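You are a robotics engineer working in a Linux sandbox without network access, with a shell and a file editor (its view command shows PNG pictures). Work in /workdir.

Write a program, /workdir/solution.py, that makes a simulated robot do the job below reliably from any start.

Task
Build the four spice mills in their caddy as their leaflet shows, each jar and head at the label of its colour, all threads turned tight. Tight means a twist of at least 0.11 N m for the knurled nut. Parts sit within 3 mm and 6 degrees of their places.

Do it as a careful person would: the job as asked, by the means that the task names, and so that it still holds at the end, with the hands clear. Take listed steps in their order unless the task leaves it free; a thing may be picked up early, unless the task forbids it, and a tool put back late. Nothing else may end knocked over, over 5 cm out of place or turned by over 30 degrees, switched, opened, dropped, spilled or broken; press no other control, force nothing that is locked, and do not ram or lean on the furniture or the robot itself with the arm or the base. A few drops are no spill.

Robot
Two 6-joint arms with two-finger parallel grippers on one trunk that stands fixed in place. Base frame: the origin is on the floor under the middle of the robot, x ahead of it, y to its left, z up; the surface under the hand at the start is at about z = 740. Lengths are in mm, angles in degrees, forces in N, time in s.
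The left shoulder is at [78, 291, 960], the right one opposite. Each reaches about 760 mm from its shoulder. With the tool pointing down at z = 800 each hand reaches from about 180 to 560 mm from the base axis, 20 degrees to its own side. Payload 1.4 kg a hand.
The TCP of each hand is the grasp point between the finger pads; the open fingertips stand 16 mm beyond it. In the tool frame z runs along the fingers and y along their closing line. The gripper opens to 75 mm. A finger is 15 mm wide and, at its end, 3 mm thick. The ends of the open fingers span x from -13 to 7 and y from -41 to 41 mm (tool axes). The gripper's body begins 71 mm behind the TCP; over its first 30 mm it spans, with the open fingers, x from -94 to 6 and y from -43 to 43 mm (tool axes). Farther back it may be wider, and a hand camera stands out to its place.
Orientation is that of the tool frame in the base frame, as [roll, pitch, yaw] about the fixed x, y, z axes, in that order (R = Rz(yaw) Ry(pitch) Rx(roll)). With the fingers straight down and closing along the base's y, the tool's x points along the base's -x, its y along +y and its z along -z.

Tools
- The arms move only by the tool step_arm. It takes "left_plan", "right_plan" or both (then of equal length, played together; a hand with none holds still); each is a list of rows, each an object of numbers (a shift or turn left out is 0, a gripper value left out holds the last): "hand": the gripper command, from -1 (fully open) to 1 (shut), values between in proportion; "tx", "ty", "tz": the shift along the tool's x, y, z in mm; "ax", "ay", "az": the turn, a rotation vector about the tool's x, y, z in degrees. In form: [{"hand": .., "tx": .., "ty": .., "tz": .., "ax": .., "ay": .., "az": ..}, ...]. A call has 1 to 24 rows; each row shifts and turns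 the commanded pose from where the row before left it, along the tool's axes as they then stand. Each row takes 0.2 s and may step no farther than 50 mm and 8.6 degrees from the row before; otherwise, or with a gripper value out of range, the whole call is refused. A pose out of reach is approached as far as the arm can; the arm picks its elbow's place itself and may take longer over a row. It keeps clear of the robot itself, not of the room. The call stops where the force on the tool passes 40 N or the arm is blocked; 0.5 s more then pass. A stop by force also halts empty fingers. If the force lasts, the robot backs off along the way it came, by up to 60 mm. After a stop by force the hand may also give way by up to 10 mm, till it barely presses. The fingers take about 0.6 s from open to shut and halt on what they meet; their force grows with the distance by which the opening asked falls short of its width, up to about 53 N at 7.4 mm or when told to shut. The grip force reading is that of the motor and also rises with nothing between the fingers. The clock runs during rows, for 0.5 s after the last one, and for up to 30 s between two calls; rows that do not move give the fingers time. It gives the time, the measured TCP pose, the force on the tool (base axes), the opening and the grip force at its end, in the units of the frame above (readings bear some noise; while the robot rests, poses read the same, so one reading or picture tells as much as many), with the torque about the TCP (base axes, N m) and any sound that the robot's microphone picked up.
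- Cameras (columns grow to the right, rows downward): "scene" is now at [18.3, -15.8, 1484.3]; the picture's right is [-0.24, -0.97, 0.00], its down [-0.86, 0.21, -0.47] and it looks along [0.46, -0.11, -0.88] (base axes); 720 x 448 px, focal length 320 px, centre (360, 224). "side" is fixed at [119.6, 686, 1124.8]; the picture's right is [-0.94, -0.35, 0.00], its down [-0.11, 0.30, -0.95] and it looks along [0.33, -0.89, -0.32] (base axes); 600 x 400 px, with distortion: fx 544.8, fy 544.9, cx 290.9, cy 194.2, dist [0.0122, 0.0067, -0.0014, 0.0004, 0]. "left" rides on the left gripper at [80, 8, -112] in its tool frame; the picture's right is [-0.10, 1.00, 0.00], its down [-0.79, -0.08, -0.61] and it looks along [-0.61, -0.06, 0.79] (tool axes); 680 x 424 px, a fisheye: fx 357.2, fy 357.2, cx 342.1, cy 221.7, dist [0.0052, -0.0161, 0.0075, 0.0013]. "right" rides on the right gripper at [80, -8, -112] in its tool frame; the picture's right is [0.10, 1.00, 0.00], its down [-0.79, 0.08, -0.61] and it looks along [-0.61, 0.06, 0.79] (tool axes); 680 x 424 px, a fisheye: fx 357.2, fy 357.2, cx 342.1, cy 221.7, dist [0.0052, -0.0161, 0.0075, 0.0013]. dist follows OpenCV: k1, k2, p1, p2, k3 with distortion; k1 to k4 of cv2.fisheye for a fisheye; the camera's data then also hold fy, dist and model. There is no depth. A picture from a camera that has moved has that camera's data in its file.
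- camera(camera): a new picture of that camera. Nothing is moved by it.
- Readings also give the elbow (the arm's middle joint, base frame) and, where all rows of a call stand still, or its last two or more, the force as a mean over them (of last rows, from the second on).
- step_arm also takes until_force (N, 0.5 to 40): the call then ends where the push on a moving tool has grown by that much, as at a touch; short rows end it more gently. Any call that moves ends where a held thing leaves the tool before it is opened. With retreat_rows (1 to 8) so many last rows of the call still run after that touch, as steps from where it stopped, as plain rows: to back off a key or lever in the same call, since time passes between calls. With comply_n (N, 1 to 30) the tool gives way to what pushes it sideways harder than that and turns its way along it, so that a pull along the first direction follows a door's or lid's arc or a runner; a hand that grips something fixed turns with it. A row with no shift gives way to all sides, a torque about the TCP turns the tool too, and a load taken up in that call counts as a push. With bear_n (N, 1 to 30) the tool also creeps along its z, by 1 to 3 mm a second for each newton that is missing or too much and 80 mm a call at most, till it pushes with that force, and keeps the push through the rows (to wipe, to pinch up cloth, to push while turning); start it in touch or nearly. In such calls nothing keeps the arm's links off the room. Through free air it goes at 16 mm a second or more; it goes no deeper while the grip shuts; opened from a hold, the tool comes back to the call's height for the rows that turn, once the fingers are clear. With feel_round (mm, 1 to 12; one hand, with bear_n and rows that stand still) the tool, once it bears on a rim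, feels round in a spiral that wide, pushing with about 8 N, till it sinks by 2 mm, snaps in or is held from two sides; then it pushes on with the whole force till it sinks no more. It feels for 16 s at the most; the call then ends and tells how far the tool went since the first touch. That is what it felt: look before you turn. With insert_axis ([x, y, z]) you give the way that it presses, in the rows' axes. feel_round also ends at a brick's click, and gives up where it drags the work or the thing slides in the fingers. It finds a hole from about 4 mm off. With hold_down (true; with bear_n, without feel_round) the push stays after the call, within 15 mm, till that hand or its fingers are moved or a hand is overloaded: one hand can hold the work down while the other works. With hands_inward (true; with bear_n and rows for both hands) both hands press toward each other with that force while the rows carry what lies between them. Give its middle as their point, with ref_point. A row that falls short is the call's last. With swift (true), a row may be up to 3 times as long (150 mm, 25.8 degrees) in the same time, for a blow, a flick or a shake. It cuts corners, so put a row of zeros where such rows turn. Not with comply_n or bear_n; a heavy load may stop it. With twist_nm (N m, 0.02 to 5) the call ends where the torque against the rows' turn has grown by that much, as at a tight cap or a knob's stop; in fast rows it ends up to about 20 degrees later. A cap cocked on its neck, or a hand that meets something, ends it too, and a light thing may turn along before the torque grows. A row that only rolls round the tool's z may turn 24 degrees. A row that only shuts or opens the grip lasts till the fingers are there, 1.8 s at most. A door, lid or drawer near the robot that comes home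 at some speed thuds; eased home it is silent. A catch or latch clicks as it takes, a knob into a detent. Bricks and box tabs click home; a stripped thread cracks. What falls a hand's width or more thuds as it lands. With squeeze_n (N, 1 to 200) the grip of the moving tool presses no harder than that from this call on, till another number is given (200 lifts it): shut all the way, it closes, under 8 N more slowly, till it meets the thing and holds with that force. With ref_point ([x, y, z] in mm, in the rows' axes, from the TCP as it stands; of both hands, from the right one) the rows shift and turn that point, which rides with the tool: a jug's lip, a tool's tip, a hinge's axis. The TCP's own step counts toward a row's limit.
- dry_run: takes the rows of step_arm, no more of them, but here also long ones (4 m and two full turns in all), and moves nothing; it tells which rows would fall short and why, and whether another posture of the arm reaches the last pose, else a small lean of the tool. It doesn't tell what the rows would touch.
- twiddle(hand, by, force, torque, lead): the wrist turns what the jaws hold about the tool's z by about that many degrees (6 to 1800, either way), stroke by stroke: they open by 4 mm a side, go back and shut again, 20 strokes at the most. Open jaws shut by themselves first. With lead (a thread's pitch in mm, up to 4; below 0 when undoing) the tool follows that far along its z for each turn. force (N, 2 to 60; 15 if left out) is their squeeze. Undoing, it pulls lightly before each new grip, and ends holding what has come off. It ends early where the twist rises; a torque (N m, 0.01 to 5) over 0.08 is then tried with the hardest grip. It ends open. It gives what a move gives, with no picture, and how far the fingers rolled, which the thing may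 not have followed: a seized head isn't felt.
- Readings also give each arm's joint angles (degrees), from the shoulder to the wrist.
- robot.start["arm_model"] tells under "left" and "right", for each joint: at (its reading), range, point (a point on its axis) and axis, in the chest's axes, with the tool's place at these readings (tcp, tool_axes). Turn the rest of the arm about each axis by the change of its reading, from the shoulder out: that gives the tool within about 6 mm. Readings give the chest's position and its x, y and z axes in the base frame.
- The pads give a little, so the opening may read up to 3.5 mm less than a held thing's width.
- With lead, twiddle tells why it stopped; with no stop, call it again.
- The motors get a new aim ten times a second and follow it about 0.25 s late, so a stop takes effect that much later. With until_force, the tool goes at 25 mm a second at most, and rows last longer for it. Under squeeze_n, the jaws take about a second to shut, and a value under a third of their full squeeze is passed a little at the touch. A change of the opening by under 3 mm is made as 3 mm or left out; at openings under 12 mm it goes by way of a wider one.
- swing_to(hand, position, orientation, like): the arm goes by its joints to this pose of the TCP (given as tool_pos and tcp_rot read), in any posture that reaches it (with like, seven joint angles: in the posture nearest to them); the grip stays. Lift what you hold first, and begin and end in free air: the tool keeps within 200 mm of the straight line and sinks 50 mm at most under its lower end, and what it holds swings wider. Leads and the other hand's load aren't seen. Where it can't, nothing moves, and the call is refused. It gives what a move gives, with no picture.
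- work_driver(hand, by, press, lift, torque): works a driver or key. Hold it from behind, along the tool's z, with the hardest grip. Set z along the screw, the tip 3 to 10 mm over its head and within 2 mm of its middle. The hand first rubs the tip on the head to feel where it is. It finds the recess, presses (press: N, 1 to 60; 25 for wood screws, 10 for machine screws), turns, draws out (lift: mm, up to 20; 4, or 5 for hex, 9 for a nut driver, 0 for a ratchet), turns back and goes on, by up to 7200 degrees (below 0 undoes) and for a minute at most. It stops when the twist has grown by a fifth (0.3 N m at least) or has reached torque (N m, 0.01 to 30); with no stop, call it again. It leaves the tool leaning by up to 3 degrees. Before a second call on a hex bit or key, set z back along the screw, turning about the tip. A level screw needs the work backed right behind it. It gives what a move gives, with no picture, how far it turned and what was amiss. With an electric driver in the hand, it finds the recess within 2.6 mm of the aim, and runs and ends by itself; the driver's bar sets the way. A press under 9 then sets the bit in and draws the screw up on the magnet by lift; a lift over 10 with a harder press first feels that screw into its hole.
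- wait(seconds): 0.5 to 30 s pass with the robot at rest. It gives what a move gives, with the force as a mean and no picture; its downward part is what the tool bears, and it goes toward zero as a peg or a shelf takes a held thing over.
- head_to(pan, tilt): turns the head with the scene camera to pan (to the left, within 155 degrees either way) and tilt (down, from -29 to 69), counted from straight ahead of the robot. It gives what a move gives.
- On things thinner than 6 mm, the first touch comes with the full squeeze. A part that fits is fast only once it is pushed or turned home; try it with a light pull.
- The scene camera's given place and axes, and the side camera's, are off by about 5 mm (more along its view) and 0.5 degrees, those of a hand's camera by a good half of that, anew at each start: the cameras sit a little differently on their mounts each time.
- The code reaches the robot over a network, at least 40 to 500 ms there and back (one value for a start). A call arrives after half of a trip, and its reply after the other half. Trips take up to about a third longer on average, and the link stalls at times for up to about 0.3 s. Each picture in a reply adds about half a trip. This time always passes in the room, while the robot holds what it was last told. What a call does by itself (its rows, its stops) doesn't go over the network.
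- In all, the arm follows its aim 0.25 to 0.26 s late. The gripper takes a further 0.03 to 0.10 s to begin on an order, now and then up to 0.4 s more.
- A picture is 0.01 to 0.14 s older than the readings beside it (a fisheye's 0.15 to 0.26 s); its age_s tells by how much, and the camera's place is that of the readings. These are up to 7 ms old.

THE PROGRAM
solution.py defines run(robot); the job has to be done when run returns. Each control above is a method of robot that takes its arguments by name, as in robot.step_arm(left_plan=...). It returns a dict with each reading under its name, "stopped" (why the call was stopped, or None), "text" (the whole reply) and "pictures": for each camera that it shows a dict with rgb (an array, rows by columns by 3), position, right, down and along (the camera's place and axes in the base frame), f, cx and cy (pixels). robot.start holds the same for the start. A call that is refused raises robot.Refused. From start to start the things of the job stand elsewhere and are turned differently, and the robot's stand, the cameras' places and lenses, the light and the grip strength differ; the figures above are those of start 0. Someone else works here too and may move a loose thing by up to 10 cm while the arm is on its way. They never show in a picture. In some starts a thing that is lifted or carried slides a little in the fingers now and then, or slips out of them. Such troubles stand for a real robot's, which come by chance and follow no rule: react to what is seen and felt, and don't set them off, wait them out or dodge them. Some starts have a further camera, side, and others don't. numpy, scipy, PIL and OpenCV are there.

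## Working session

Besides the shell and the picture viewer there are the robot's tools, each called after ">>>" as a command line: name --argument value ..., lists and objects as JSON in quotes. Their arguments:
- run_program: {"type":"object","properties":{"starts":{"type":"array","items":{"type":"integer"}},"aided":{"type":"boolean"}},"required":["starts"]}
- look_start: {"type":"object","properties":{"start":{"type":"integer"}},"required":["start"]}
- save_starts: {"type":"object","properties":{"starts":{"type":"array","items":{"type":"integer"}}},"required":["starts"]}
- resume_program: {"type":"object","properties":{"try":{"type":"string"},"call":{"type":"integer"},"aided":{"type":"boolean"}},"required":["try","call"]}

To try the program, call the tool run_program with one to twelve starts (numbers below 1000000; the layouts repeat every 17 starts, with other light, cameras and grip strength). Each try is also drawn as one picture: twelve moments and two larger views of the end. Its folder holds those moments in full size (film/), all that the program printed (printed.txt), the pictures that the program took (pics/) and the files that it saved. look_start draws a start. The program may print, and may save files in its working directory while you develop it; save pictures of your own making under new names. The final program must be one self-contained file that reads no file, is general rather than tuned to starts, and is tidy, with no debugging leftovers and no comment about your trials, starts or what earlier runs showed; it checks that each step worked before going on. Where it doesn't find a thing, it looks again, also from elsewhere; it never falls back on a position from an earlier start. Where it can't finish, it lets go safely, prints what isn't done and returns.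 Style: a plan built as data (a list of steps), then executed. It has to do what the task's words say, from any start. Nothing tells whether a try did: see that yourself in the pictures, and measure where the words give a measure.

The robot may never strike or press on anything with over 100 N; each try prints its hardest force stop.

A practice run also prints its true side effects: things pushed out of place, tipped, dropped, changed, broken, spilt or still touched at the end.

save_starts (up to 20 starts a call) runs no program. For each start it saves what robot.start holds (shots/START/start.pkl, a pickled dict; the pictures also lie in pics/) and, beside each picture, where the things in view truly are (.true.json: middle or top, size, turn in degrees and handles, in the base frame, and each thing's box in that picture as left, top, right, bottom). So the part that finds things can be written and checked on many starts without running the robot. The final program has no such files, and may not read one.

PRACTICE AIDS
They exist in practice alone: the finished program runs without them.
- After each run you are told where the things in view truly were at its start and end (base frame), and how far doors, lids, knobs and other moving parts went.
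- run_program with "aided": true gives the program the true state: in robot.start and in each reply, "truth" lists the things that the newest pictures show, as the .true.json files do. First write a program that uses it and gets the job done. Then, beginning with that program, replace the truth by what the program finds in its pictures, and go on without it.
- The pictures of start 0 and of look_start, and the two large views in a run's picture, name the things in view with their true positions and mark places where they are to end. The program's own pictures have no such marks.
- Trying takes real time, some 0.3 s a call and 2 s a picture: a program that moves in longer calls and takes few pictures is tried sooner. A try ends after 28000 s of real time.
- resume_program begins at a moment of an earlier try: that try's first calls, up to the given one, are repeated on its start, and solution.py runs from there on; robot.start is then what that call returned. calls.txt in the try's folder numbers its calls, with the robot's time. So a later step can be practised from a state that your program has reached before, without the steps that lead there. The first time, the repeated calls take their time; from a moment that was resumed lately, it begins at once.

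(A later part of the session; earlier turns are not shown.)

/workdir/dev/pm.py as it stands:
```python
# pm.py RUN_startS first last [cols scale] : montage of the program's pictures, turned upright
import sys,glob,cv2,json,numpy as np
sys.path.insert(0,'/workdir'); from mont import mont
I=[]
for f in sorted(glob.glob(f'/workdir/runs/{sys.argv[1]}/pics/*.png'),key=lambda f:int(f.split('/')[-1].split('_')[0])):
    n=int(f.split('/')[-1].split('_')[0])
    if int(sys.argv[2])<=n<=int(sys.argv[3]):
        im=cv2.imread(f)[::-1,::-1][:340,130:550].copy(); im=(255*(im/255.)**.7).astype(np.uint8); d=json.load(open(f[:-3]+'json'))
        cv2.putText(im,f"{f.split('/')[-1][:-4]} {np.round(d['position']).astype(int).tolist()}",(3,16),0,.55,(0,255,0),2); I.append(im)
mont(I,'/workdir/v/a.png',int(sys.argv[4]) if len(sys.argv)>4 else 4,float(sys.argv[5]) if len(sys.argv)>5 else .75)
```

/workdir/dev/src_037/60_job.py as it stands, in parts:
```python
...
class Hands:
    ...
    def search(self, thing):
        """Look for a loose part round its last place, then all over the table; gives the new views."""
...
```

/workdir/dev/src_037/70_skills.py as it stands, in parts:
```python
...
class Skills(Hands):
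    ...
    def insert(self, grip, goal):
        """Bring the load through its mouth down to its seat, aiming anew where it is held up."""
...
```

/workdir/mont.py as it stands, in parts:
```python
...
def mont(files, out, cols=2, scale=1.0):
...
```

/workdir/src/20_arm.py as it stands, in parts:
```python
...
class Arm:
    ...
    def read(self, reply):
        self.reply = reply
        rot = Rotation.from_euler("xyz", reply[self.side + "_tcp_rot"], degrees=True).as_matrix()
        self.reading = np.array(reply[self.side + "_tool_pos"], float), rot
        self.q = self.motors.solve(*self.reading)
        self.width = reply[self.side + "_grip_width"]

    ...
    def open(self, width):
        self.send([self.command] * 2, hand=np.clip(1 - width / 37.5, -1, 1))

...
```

View /workdir/v/a.png

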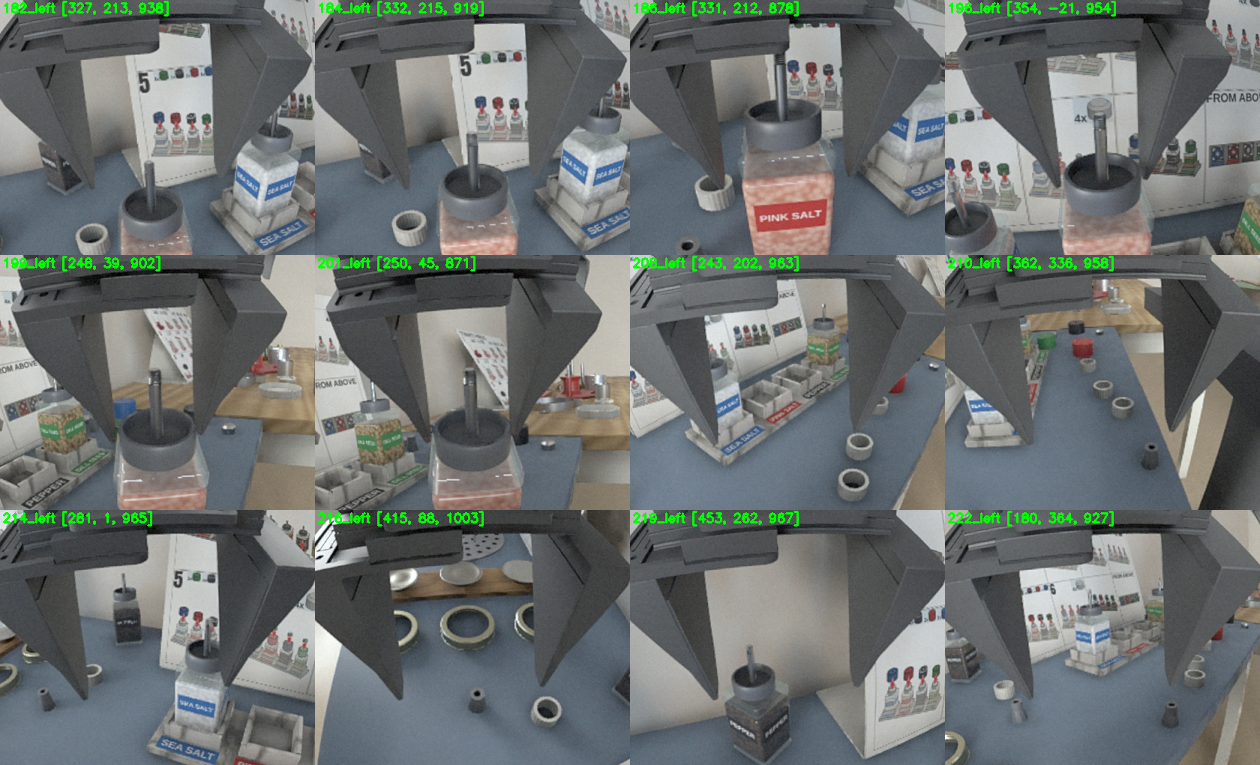

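```bash
cd /workdir && ls runs/037_start71/pics/*.png | sed 's/.*\///; s/.png//' | sort -n | tr '\n' ' ' | tail -c 900; echo; grep -n swing_to runs/037_start71/calls.txt | tail -22 | tr '\n' ' '; echo;  ls runs/037_start67/pics/*.png | sed 's/.*\///; s/.png//' | sort -n | tr '\n' ' ' | tail -c 2200; python - <<'EOF'
import glob,re
for f in sorted(glob.glob('/workdir/runs/0[23]*_start*/log.txt')):
    if f.split('/')[-2][:3] not in ('022','025','032','035'): continue
    for l in open(f):
        m=re.match(r'\[(\d+)\] load (\w+) \[(.*?)\] \[(.*?)\] (\S+) (\S+)',l)
        if m:
            s=[float(x) for x in m[3].split()]; r=[float(x) for x in m[4].split()]
            if max(map(abs,s))>3.2 or abs(r[1])>6: print(f.split('/')[-2],m[1],m[2],s,r[1],m[5],m[6])
EOF
```

```text
ight 660_right 662_right 664_right 673_right 675_right 683_right 685_right 696_right 698_right 700_right 703_right 707_left 709_left 711_left 714_left 716_left 718_left 723_right 725_right 727_right 729_right 736_left 739_left 743_right 745_right 748_right 750_right 752_right 754_right 757_right 760_right 764_right 769_left 772_left 775_left 780_right 782_right 784_right 786_right 788_right 790_right 792_right 794_right 800_left 803_left 809_right 812_right 815_right 820_left 823_left 826_left 829_left 831_left 835_left 837_left 839_left 842_left 844_left 847_left 849_left 851_left 855_left 861_right 863_right 865_right 867_right 872_left 874_left 877_left 882_right 884_right 887_right 891_right 894_right 899_left 903_right 906_right 908_right 910_right 913_right 915_right 918_right 920_right 922_right 924_right 928_left 931_left 933_left 936_left 940_right 943_right 945_right 947_right 
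189:189 415.3 s swing_to 222:222 475.9 s swing_to 246:246 519.8 s swing_to 340:340 683.6 s swing_to 386:386 770.8 s swing_to 640:640 1223.0 s swing_to 651:651 1245.3 s swing_to 667:667 1283.5 s swing_to 678:678 1305.5 s swing_to 686:686 1327.1 s swing_to 710:710 1382.8 s swing_to 722:722 1411.3 s swing_to 741:741 1452.4 s swing_to 749:749 1476.1 s swing_to 761:761 1509.7 s swing_to 799:799 1627.0 s swing_to 810:810 1650.5 s swing_to 821:821 1684.0 s swing_to 837:837 1720.8 s swing_to 841:841 1728.7 s swing_to 866:866 1785.0 s swing_to 877:877 1817.8 s swing_to 
t 553_right 557_right 559_right 567_right 569_right 571_right 579_right 584_right 586_right 591_right 593_right 595_right 603_right 607_right 609_right 615_right 617_right 619_right 629_right 633_right 635_right 643_right 645_right 647_right 655_right 659_right 661_right 670_right 672_right 674_right 676_right 679_right 683_right 685_right 690_right 693_right 695_right 700_right 703_right 706_right 711_right 714_right 717_right 724_right 727_right 730_right 735_right 738_right 741_right 747_right 750_right 753_right 761_right 764_right 767_right 774_right 777_right 780_right 786_right 788_right 792_right 794_right 801_right 803_right 811_right 814_right 816_right 824_right 827_right 830_right 838_right 842_right 844_right 847_right 850_right 852_right 854_right 856_right 858_right 863_left 867_right 869_right 871_right 873_right 876_right 878_right 881_right 886_left 888_left 890_left 894_right 897_right 899_right 902_right 904_right 906_right 909_right 912_right 915_right 918_right 920_right 925_left 929_right 931_right 934_right 936_right 938_right 944_left 947_left 951_left 954_left 957_left 959_left 961_left 966_right 968_right 970_right 973_right 979_left 982_left 989_right 991_right 993_right 995_right 997_right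 1002_left 1004_left 1008_right 1010_right 1012_right 1014_right 1016_right 1018_right 1020_right 1022_right 1024_right 1027_right 1029_right 1031_right 1039_right 1042_right 1044_right 1053_right 1057_right 1059_right 1062_right 1065_right 1067_right 1069_right 1071_right 1073_right 1078_left 1083_right 1085_right 1087_right 1089_right 1091_right 1093_right 1095_right 1097_right 1099_right 1101_right 1103_right 1105_right 1107_right 1110_right 1112_right 1114_right 1117_right 1119_right 1121_right 1124_right 1128_left 1130_left 1134_right 1136_right 1139_right 1141_right 1143_right 1148_left 1152_right 1155_right 1160_left 1162_left 1164_left 1166_left 1168_left 1170_left 1172_left 1175_left 1177_left 1180_left 1185_right 1188_right 1191_right 1193_right 1198_left 1202_right 1204_right 1206_right 1208_right 1210_right 1212_right 1214_right 1222_right 1225_right 1227_right 1236_right 1239_right 1242_right 1252_right 1255_right 1258_right 1267_right 022_start19 1163 nut [-3.96, -0.07, 9.44] 21.19 1.61 21.1
022_start19 1178 nut [20.21, 0.06, 11.16] 22.15 0.7 21.4
022_start20 120 jar [6.26, 0.04, 13.74] -1.21 1.05 44.6
022_start21 841 nut [-2.63, 0.05, 6.66] 11.91 1.85 20.9
022_start21 847 nut [-11.66, -0.04, 3.6] -3.19 0.89 21.0
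022_start21 850 nut [9.04, 0.0, -9.81] -0.05 0.84 21.0
022_start23 598 cone [4.45, 0.06, -2.45] 15.99 1.18 13.6
022_start23 770 head [4.94, -0.0, -3.59] 15.3 1.01 44.8
022_start23 835 nut [-3.84, -0.07, 0.11] -17.96 1.84 21.0
025_start29 234 jar [0.77, 0.39, -3.22] -0.39 1.06 44.5
025_start32 153 jar [1.37, 0.36, 5.19] -1.43 1.38 44.7
025_start39 154 jar [-0.87, 0.13, 7.21] -3.38 0.99 44.4
032_start34 479 head [-0.44, 0.4, 3.71] 1.06 1.59 44.5
032_start47 555 head [1.15, 0.41, 14.11] 1.83 1.38 43.4
032_start53 186 jar [0.54, 0.66, 3.29] -1.58 1.38 44.7
032_start56 444 cone [-1.52, -0.19, -5.23] 1.03 1.16 14.1
032_start56 863 nut [0.54, 0.28, 3.53] 0.89 1.37 20.5
035_start13 186 cone [-3.25, -0.02, 0.26] -0.27 1.63 13.4
035_start2 250 jar [21.55, -0.08, 14.92] 19.41 0.71 44.8
035_start2 252 jar [16.89, 0.04, 6.17] 12.07 0.62 44.8
035_start2 255 jar [-26.99, 0.09, -9.38] -20.38 0.72 44.8
035_start7 413 jar [2.91, 0.04, 6.12] -0.73 1.38 44.7
```

```bash
cd /workdir && sed -n '628,642p' runs/037_start71/calls.txt | tr '\n' ' '; python dev/pm.py 037_start71 660 700 5 0.6; cp v/a.png v/b.png; python dev/pm.py 037_start67 786 852 6 0.5; python - <<'EOF'
import sys; sys.path.insert(0,'/workdir')
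import cv2, numpy as np
a,b=cv2.imread('/workdir/v/a.png'),cv2.imread('/workdir/v/b.png'); w=max(a.shape[1],b.shape[1])
cv2.imwrite('/workdir/v/a.png',np.vstack([np.pad(i,((0,8),(0,w-i.shape[1]),(0,0))) for i in (b,a)]))
EOF
grep -n swing_to runs/037_start67/calls.txt | sed -n '8,22p' | tr '\n' ' '
```

```text
628 1201.2 s step_arm 629 1205.7 s step_arm 630 1205.8 s camera 631 1208.4 s step_arm 632 1208.5 s camera 633 1210.5 s step_arm 634 1212.1 s step_arm 635 1213.6 s step_arm 636 1215.0 s step_arm 637 1217.3 s step_arm 638 1219.7 s step_arm 639 1222.1 s step_arm 640 1223.0 s swing_to 641 1224.2 s step_arm 642 1226.9 s step_arm 279:279 570.8 s swing_to 616:616 1150.1 s swing_to 804:804 1506.9 s swing_to 809:809 1519.7 s swing_to 827:827 1559.4 s swing_to 835:835 1575.6 s swing_to 865:865 1648.5 s swing_to 869:869 1656.5 s swing_to 883:883 1687.4 s swing_to 905:905 1747.4 s swing_to 917:917 1776.4 s swing_to 927:927 1802.4 s swing_to 939:939 1827.7 s swing_to 946:946 1844.3 s swing_to 1014:1014 1985.0 s swing_to 
```

View /workdir/v/a.png

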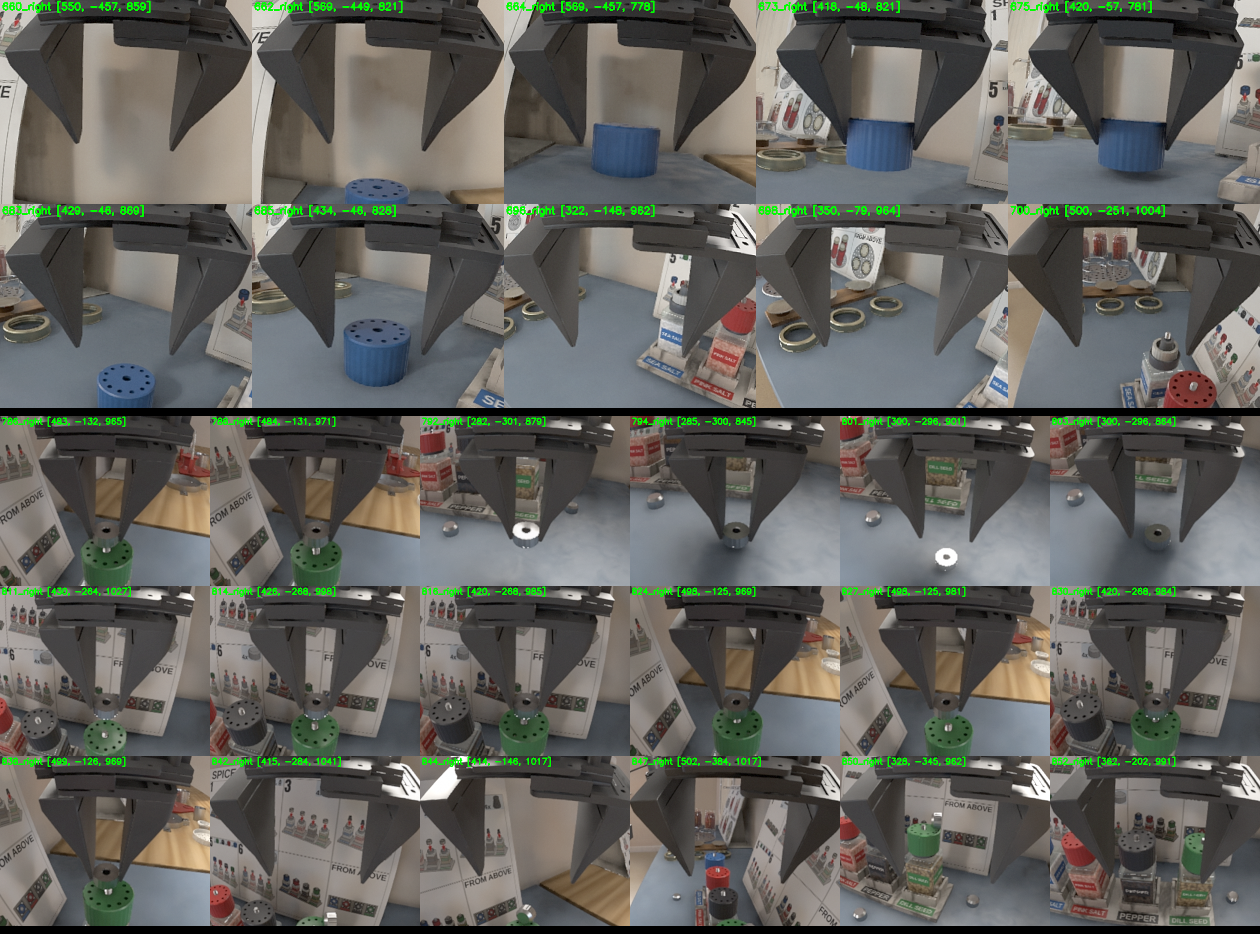

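```bash
cd /workdir && cat > dev/pz.py <<'EOF'
# pz.py RUN_startS first last cols : zoom on the fingertips
import sys,glob,cv2,json,numpy as np
sys.path.insert(0,'/workdir'); from mont import mont
I=[]
for f in sorted(glob.glob(f'/workdir/runs/{sys.argv[1]}/pics/*.png'),key=lambda f:int(f.split('/')[-1].split('_')[0])):
    n=int(f.split('/')[-1].split('_')[0])
    if int(sys.argv[2])<=n<=int(sys.argv[3]):
        im=cv2.imread(f)[::-1,::-1][190:330,280:400].copy(); im=(255*(im/255.)**.6).astype(np.uint8); im=cv2.resize(im,None,fx=1.75,fy=1.75,interpolation=cv2.INTER_CUBIC)
        cv2.putText(im,str(n),(3,16),0,.55,(0,255,0),2); I.append(im)
mont(I,'/workdir/v/a.png',int(sys.argv[4]))
EOF
python dev/pz.py 037_start67 655 753 7;  sed -n '600,660p' runs/037_start67/calls.txt | awk '{printf "%s:%s:%s ", $1,$2,substr($4,1,4)}'
```

```text
600:1122.7:step 601:1124.1:step 602:1125.3:step 603:1127.1:step 604:1127.2:came 605:1129.0:step 606:1130.8:step 607:1137.5:step 608:1137.6:came 609:1140.0:step 610:1140.2:came 611:1141.9:step 612:1143.4:step 613:1145.2:step 614:1147.4:step 615:1149.3:step 616:1150.1:swin 617:1151.5:step 618:1154.2:step 619:1154.3:came 620:1157.0:step 621:1157.1:came 622:1159.9:step 623:1160.0:came 624:1162.5:step 625:1162.6:came 626:1168.8:step 627:1170.0:step 628:1170.1:came 629:1177.3:step 630:1179.3:step 631:1179.4:came 632:1181.8:step 633:1181.9:came 634:1183.5:step 635:1185.3:step 636:1187.5:step 637:1192.3:step 638:1192.4:came 639:1194.2:step 640:1195.8:step 641:1195.9:came 642:1197.9:step 643:1198.0:came 644:1199.7:step 645:1202.1:step 646:1204.5:step 647:1209.0:step 648:1209.0:came 649:1210.9:step 650:1212.7:step 651:1212.8:came 652:1217.5:step 653:1218.9:step 654:1219.0:came 655:1220.4:step 656:1222.6:step 657:1225.1:step 658:1229.8:step 659:1229.9:came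 660:1231.7:step 
```

View /workdir/v/a.png

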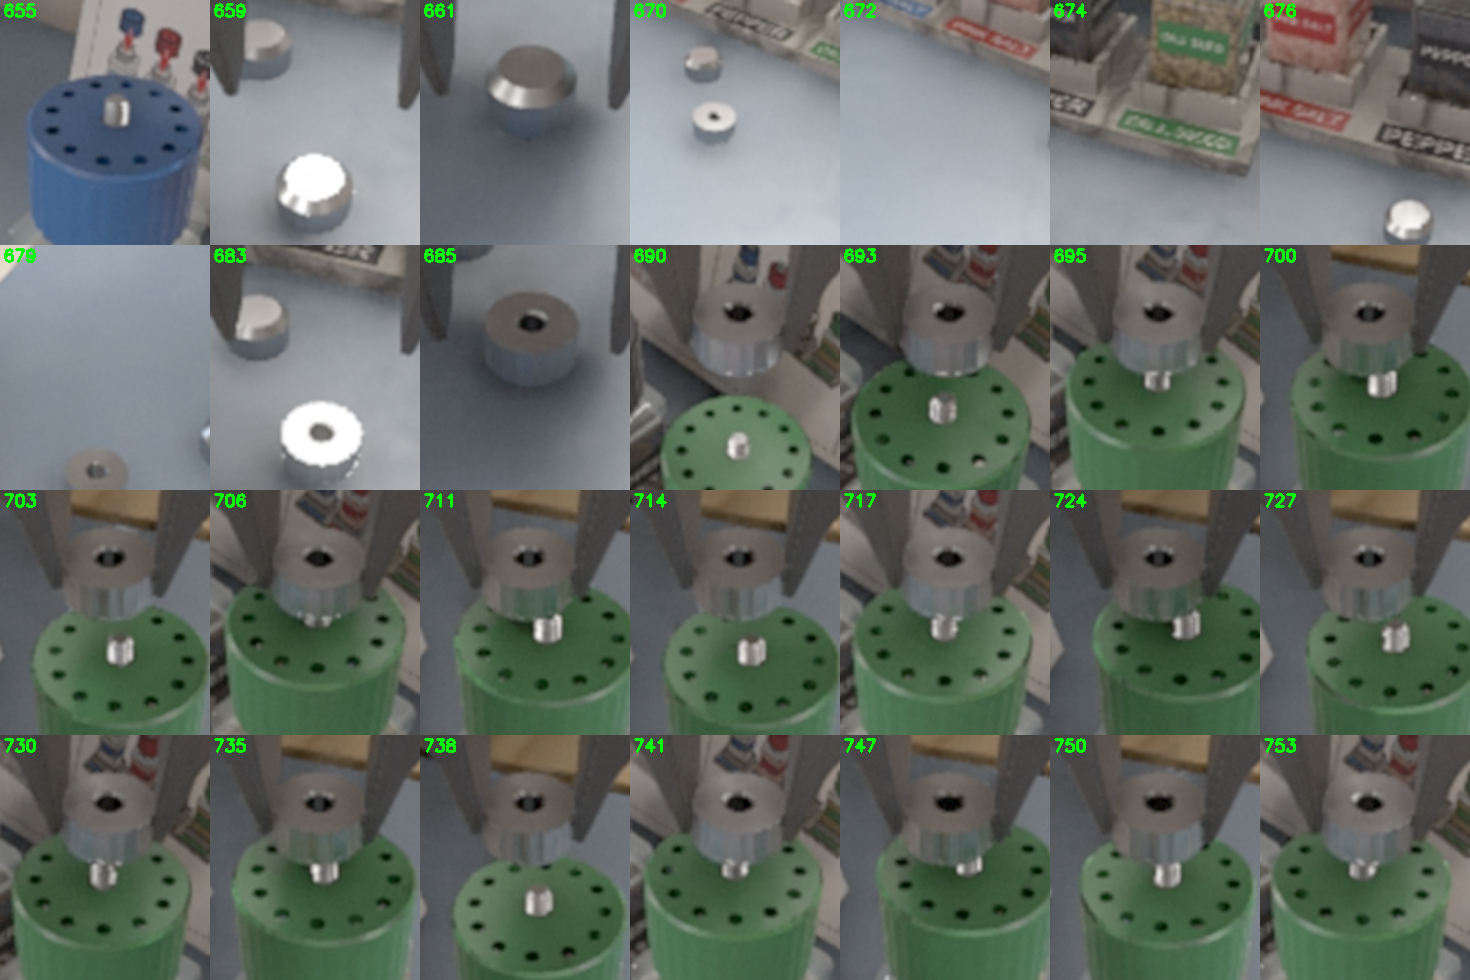

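```bash
cd /workdir; python - <<'EOF'
import glob,re,numpy as np
for f in sorted(glob.glob('/workdir/runs/0[23]*_start*/log.txt')):
    run=f.split('/')[-2]
    if run[:3] not in ('022','025','032','035'): continue
    L=open(f).read().split('\n'); 
    for i,l in enumerate(L):
        if 'TROUBLE' in l and 'left the tool' in l:
            c=next((x for x in L[i::-1] if re.search('CARRY|TIGHTEN|CLEAR|RIGHT|TIP',x)),''); s=next((x for x in L[i::-1] if re.search(r'\] (shut|stroke|lifted|load)',x)),'')
            pos=next((x for x in L[i::-1] if '_tool_pos' in x and x.startswith('right' if 'right arm' in l else 'left')),'')
            after=[x for x in L[i+1:i+60] if re.search('candidate|CARRY|TROUBLE|found',x)][:3]
            print(run,l[:6],re.search(r'row \d+',l)[0],'|',c[6:75],'|',s[6:14],pos[-24:],'\n     ->',[re.sub(r'\s+',' ',x[6:62]) for x in after[:2]])
EOF
```

```text
022_start19 [1180] row 24 |  CARRY nut [ 608.22 -352.33  740.  ] to red right lean 35 [(0, 150.0, |  load nu : [362.1, -213.2, 828.5] 
     -> [' candidate nut [ 249.75 -411. 740. ] 0.41 3', ' candidate nut [ 375.5 -164.25 740. ] 0.38 5']
022_start20 [259]  row 8 | CARRY black jar [540. 160. 740.] to black left lean 10 [(0, 65.0, 0.0 | shut F[  s: [541.5, 161.7, 855.5] 
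     -> ['candidate jar [536.75 161.5 740. ] 0.91 5', 'CARRY black jar [536.75 161.5 740. ] to black left lea']
022_start21 [620]  row 12 | CARRY blue head [ 467.   -322.25  740.  ] to blue right lean 20 [(90, | load hea os: [261.9, 81.8, 795.3] 
     -> ['candidate head [275. 76.75 740. ] 1.25 5', 'CARRY blue head [275. 76.75 740. ] to blue left lean']
022_start21 [865]  row 16 | CARRY nut [ 541.5  -286.25  740.  ] to green right lean 35 [(82, 85.0 | load nut os: [283.2, 83.3, 807.1] 
     -> ['candidate nut [575.25 209.75 740. ] 0.36 2', 'candidate nut [253.25 -4.5 740. ] 0.32 4']
022_start23 [203]  row 9 | CARRY black jar [530.25 255.75 740.  ] to black left lean 35 [(25, 65 | shut F[- s: [538.5, 254.4, 855.9] 
     -> ['candidate jar [516.75 256. 740. ] 0.86 5', 'CARRY black jar [516.75 256. 740. ] to black left lea']
025_start27 [938]  row 5 | TIGHTEN right lean 25 53 arc 97 3.5 | stroke 0 : [579.3, -215.6, 892.8] 
     -> ['CARRY nut [ 443.75 -249.25 740. ] to red right lean 25', 'TROUBLE the nut is not where it was']
025_start27 [1502] row 5 |  TIGHTEN right lean 35 60 arc 75 5.4 |  stroke  s: [570.2, -58.7, 896.8] 
     -> []
025_start28 [737]  row 6 | TIGHTEN right lean 15 82 arc 157 1.4 | stroke 0 : [519.5, -187.3, 897.5] 
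     -> ['CARRY nut [ 335.75 -207.75 740. ] to black right lean ']
025_start28 [1145] row 5 | TIGHTEN right lean 25 60 arc 75 3.9 |  stroke  s: [519.4, -34.9, 900.6] 
     -> [' CARRY nut [411.5 -51. 740. ] to blue left lean 25 [(-4']
025_start32 [626]  row 8 | CARRY nut [ 492.25 -438.    740.  ] to green right lean 20 [(-15, 45. | shut F[  : [501.2, -429.2, 809.6] 
     -> ['candidate nut [ 487. -447.25 740. ] 1.04 5', 'CARRY nut [ 487. -447.25 740. ] to green right lean ']
025_start32 [1228] row 7 |  CARRY nut [ 355.75 -470.5   740.  ] to blue right lean 35 [(-30, 45. |  shut F[ : [362.2, -467.2, 809.3] 
     -> [' candidate nut [ 359. -472.25 740. ] 1.12 5', ' CARRY nut [ 359. -472.25 740. ] to blue right lean ']
025_start32 [1366] row 2 |  TIGHTEN right lean 35 52 arc 60 5.6 |  stroke  s: [567.9, -10.5, 906.3] 
     -> []
025_start32 [1651] row 7 |  TIGHTEN left lean 40 -7 arc 52 6.7 |  stroke  os: [574.2, -1.7, 894.3] 
     -> []
025_start36 [118]  row 5 | CARRY green jar [298.25  70.25 740.  ] to green right lean 10 [(92, 6 | shut F[  os: [299.1, 86.6, 855.8] 
     -> ['candidate jar [302.25 67.5 740. ] 0.98 5', 'CARRY blue jar [366. 226.5 740. ] to blue left lean 10 ']
025_start36 [210]  row 6 | CARRY red jar [407.25 146.75 740.  ] to red right lean 25 [(66, 65.0, | shut F[1 s: [406.1, 170.2, 886.5] 
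     -> ['candidate jar [404.75 145.25 740. ] 1.09 5', 'CARRY red jar [404.75 145.25 740. ] to red left lean 25']
025_start36 [916]  row 9 | CARRY nut [365.    -2.25 740.  ] to blue left lean 15 [(-45, 45.0, 1. | shut F[- pos: [369.8, 2.1, 809.1] 
     -> ['candidate nut [356.5 -10. 740. ] 1.21 5', 'CARRY nut [356.5 -10. 740. ] to red right lean 15 [(45,']
025_start41 [90] T row 6 | LEAR nut [ 525.75 -276.75  740.  ] 5.6 1.9 [364.5   -4.25 740.  ] | hut F[ 3 : [537.2, -267.5, 808.2] 
     -> ['candidate nut [ 525.75 -274.75 740. ] 0.96 5', 'CARRY green jar [361. 97.75 740. ] to green right le']
025_start41 [291]  row 8 | CARRY black jar [304.5  -54.25 740.  ] to black right lean 5 [(30, 65 | shut F[0 s: [315.7, -42.1, 860.5] 
     -> ['candidate jar [426.5 135.75 740. ] 0.49 2', 'candidate jar [293. 223.25 740. ] 0.2 3']
025_start43 [581]  row 6 | CARRY black head [ 340.25 -515.75  740.  ] to black right lean 10 [(- | shut F[  : [346.9, -513.6, 811.2] 
     -> ['candidate head [ 356.75 -512.25 740. ] 1.65 5', 'CARRY black head [ 356.75 -512.25 740. ] to black righ']
032_start53 [325]  row 7 | CARRY ring [492.5 136.5 740. ] to blue left lean 15 [(-22, 45.0, 0.0) | shut F[  s: [495.7, 141.7, 811.9] 
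     -> ['candidate ring [488.25 145. 740. ] [0. 0. 1.] 1.74 5', 'CARRY ring [488.25 145. 740. ] to blue left lean 15 [']
032_start56 [179]  row 6 | CARRY blue jar [328.25 106.5  740.  ] to blue right lean 10 [(82, 65. | shut F[  s: [330.9, 130.0, 867.7] 
     -> ['candidate jar [329.75 107.75 740. ] [0. 0. 1.] 0.94 5', 'CARRY blue jar [329.75 107.75 740. ] to blue right lean']
032_start57 [702]  row 2 | TIGHTEN right lean 15 98 arc 150 1.5 | stroke 4 s: [476.4, -31.3, 905.1] 
     -> ['CARRY nut [ 256.5 -403.75 740. ] to green right lean ']
032_start58 [1118] row 4 | TIGHTEN right lean 20 90 arc 127 2.3 |  stroke  pos: [469.3, 1.0, 899.6] 
     -> []
035_start2 [134]  row 1 | RIGHT cone [ 358.82 -107.07  751.39] 41 left lean 80 50.0 2.8 2.9 [ 2 | oad cone s: [385.2, -92.5, 770.9] 
     -> ['TROUBLE test', 'candidate jar [ 379.5 -227.5 740. ] [0. 0. 1.] 0.26 2']
035_start7 [449]  row 6 | CARRY black jar [626.25 134.   740.  ] to black left lean 55 [(-10, 8 | shut F[- s: [635.9, 139.7, 862.8] 
     -> ['candidate jar [623.75 133.5 740. ] [0. 0. 1.] 1.13 5', 'CARRY black jar [623.75 133.5 740. ] to black left lea']
```

```bash
cd /workdir; ls; wc -l src/*.py solution.py
```

```text
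__pycache__
build.sh
dev
mont.py
pics
runs
shots
solution.py
src
start0
tab.py
v
   137 src/10_geom.py
   275 src/20_arm.py
    87 src/30_calib.py
   102 src/40_shapes.py
   321 src/45_find.py
   121 src/50_room.py
   188 src/55_plan.py
   215 src/60_job.py
   363 src/70_skills.py
   251 src/80_steps.py
    13 src/90_run.py
  2029 solution.py
  4102 total
```

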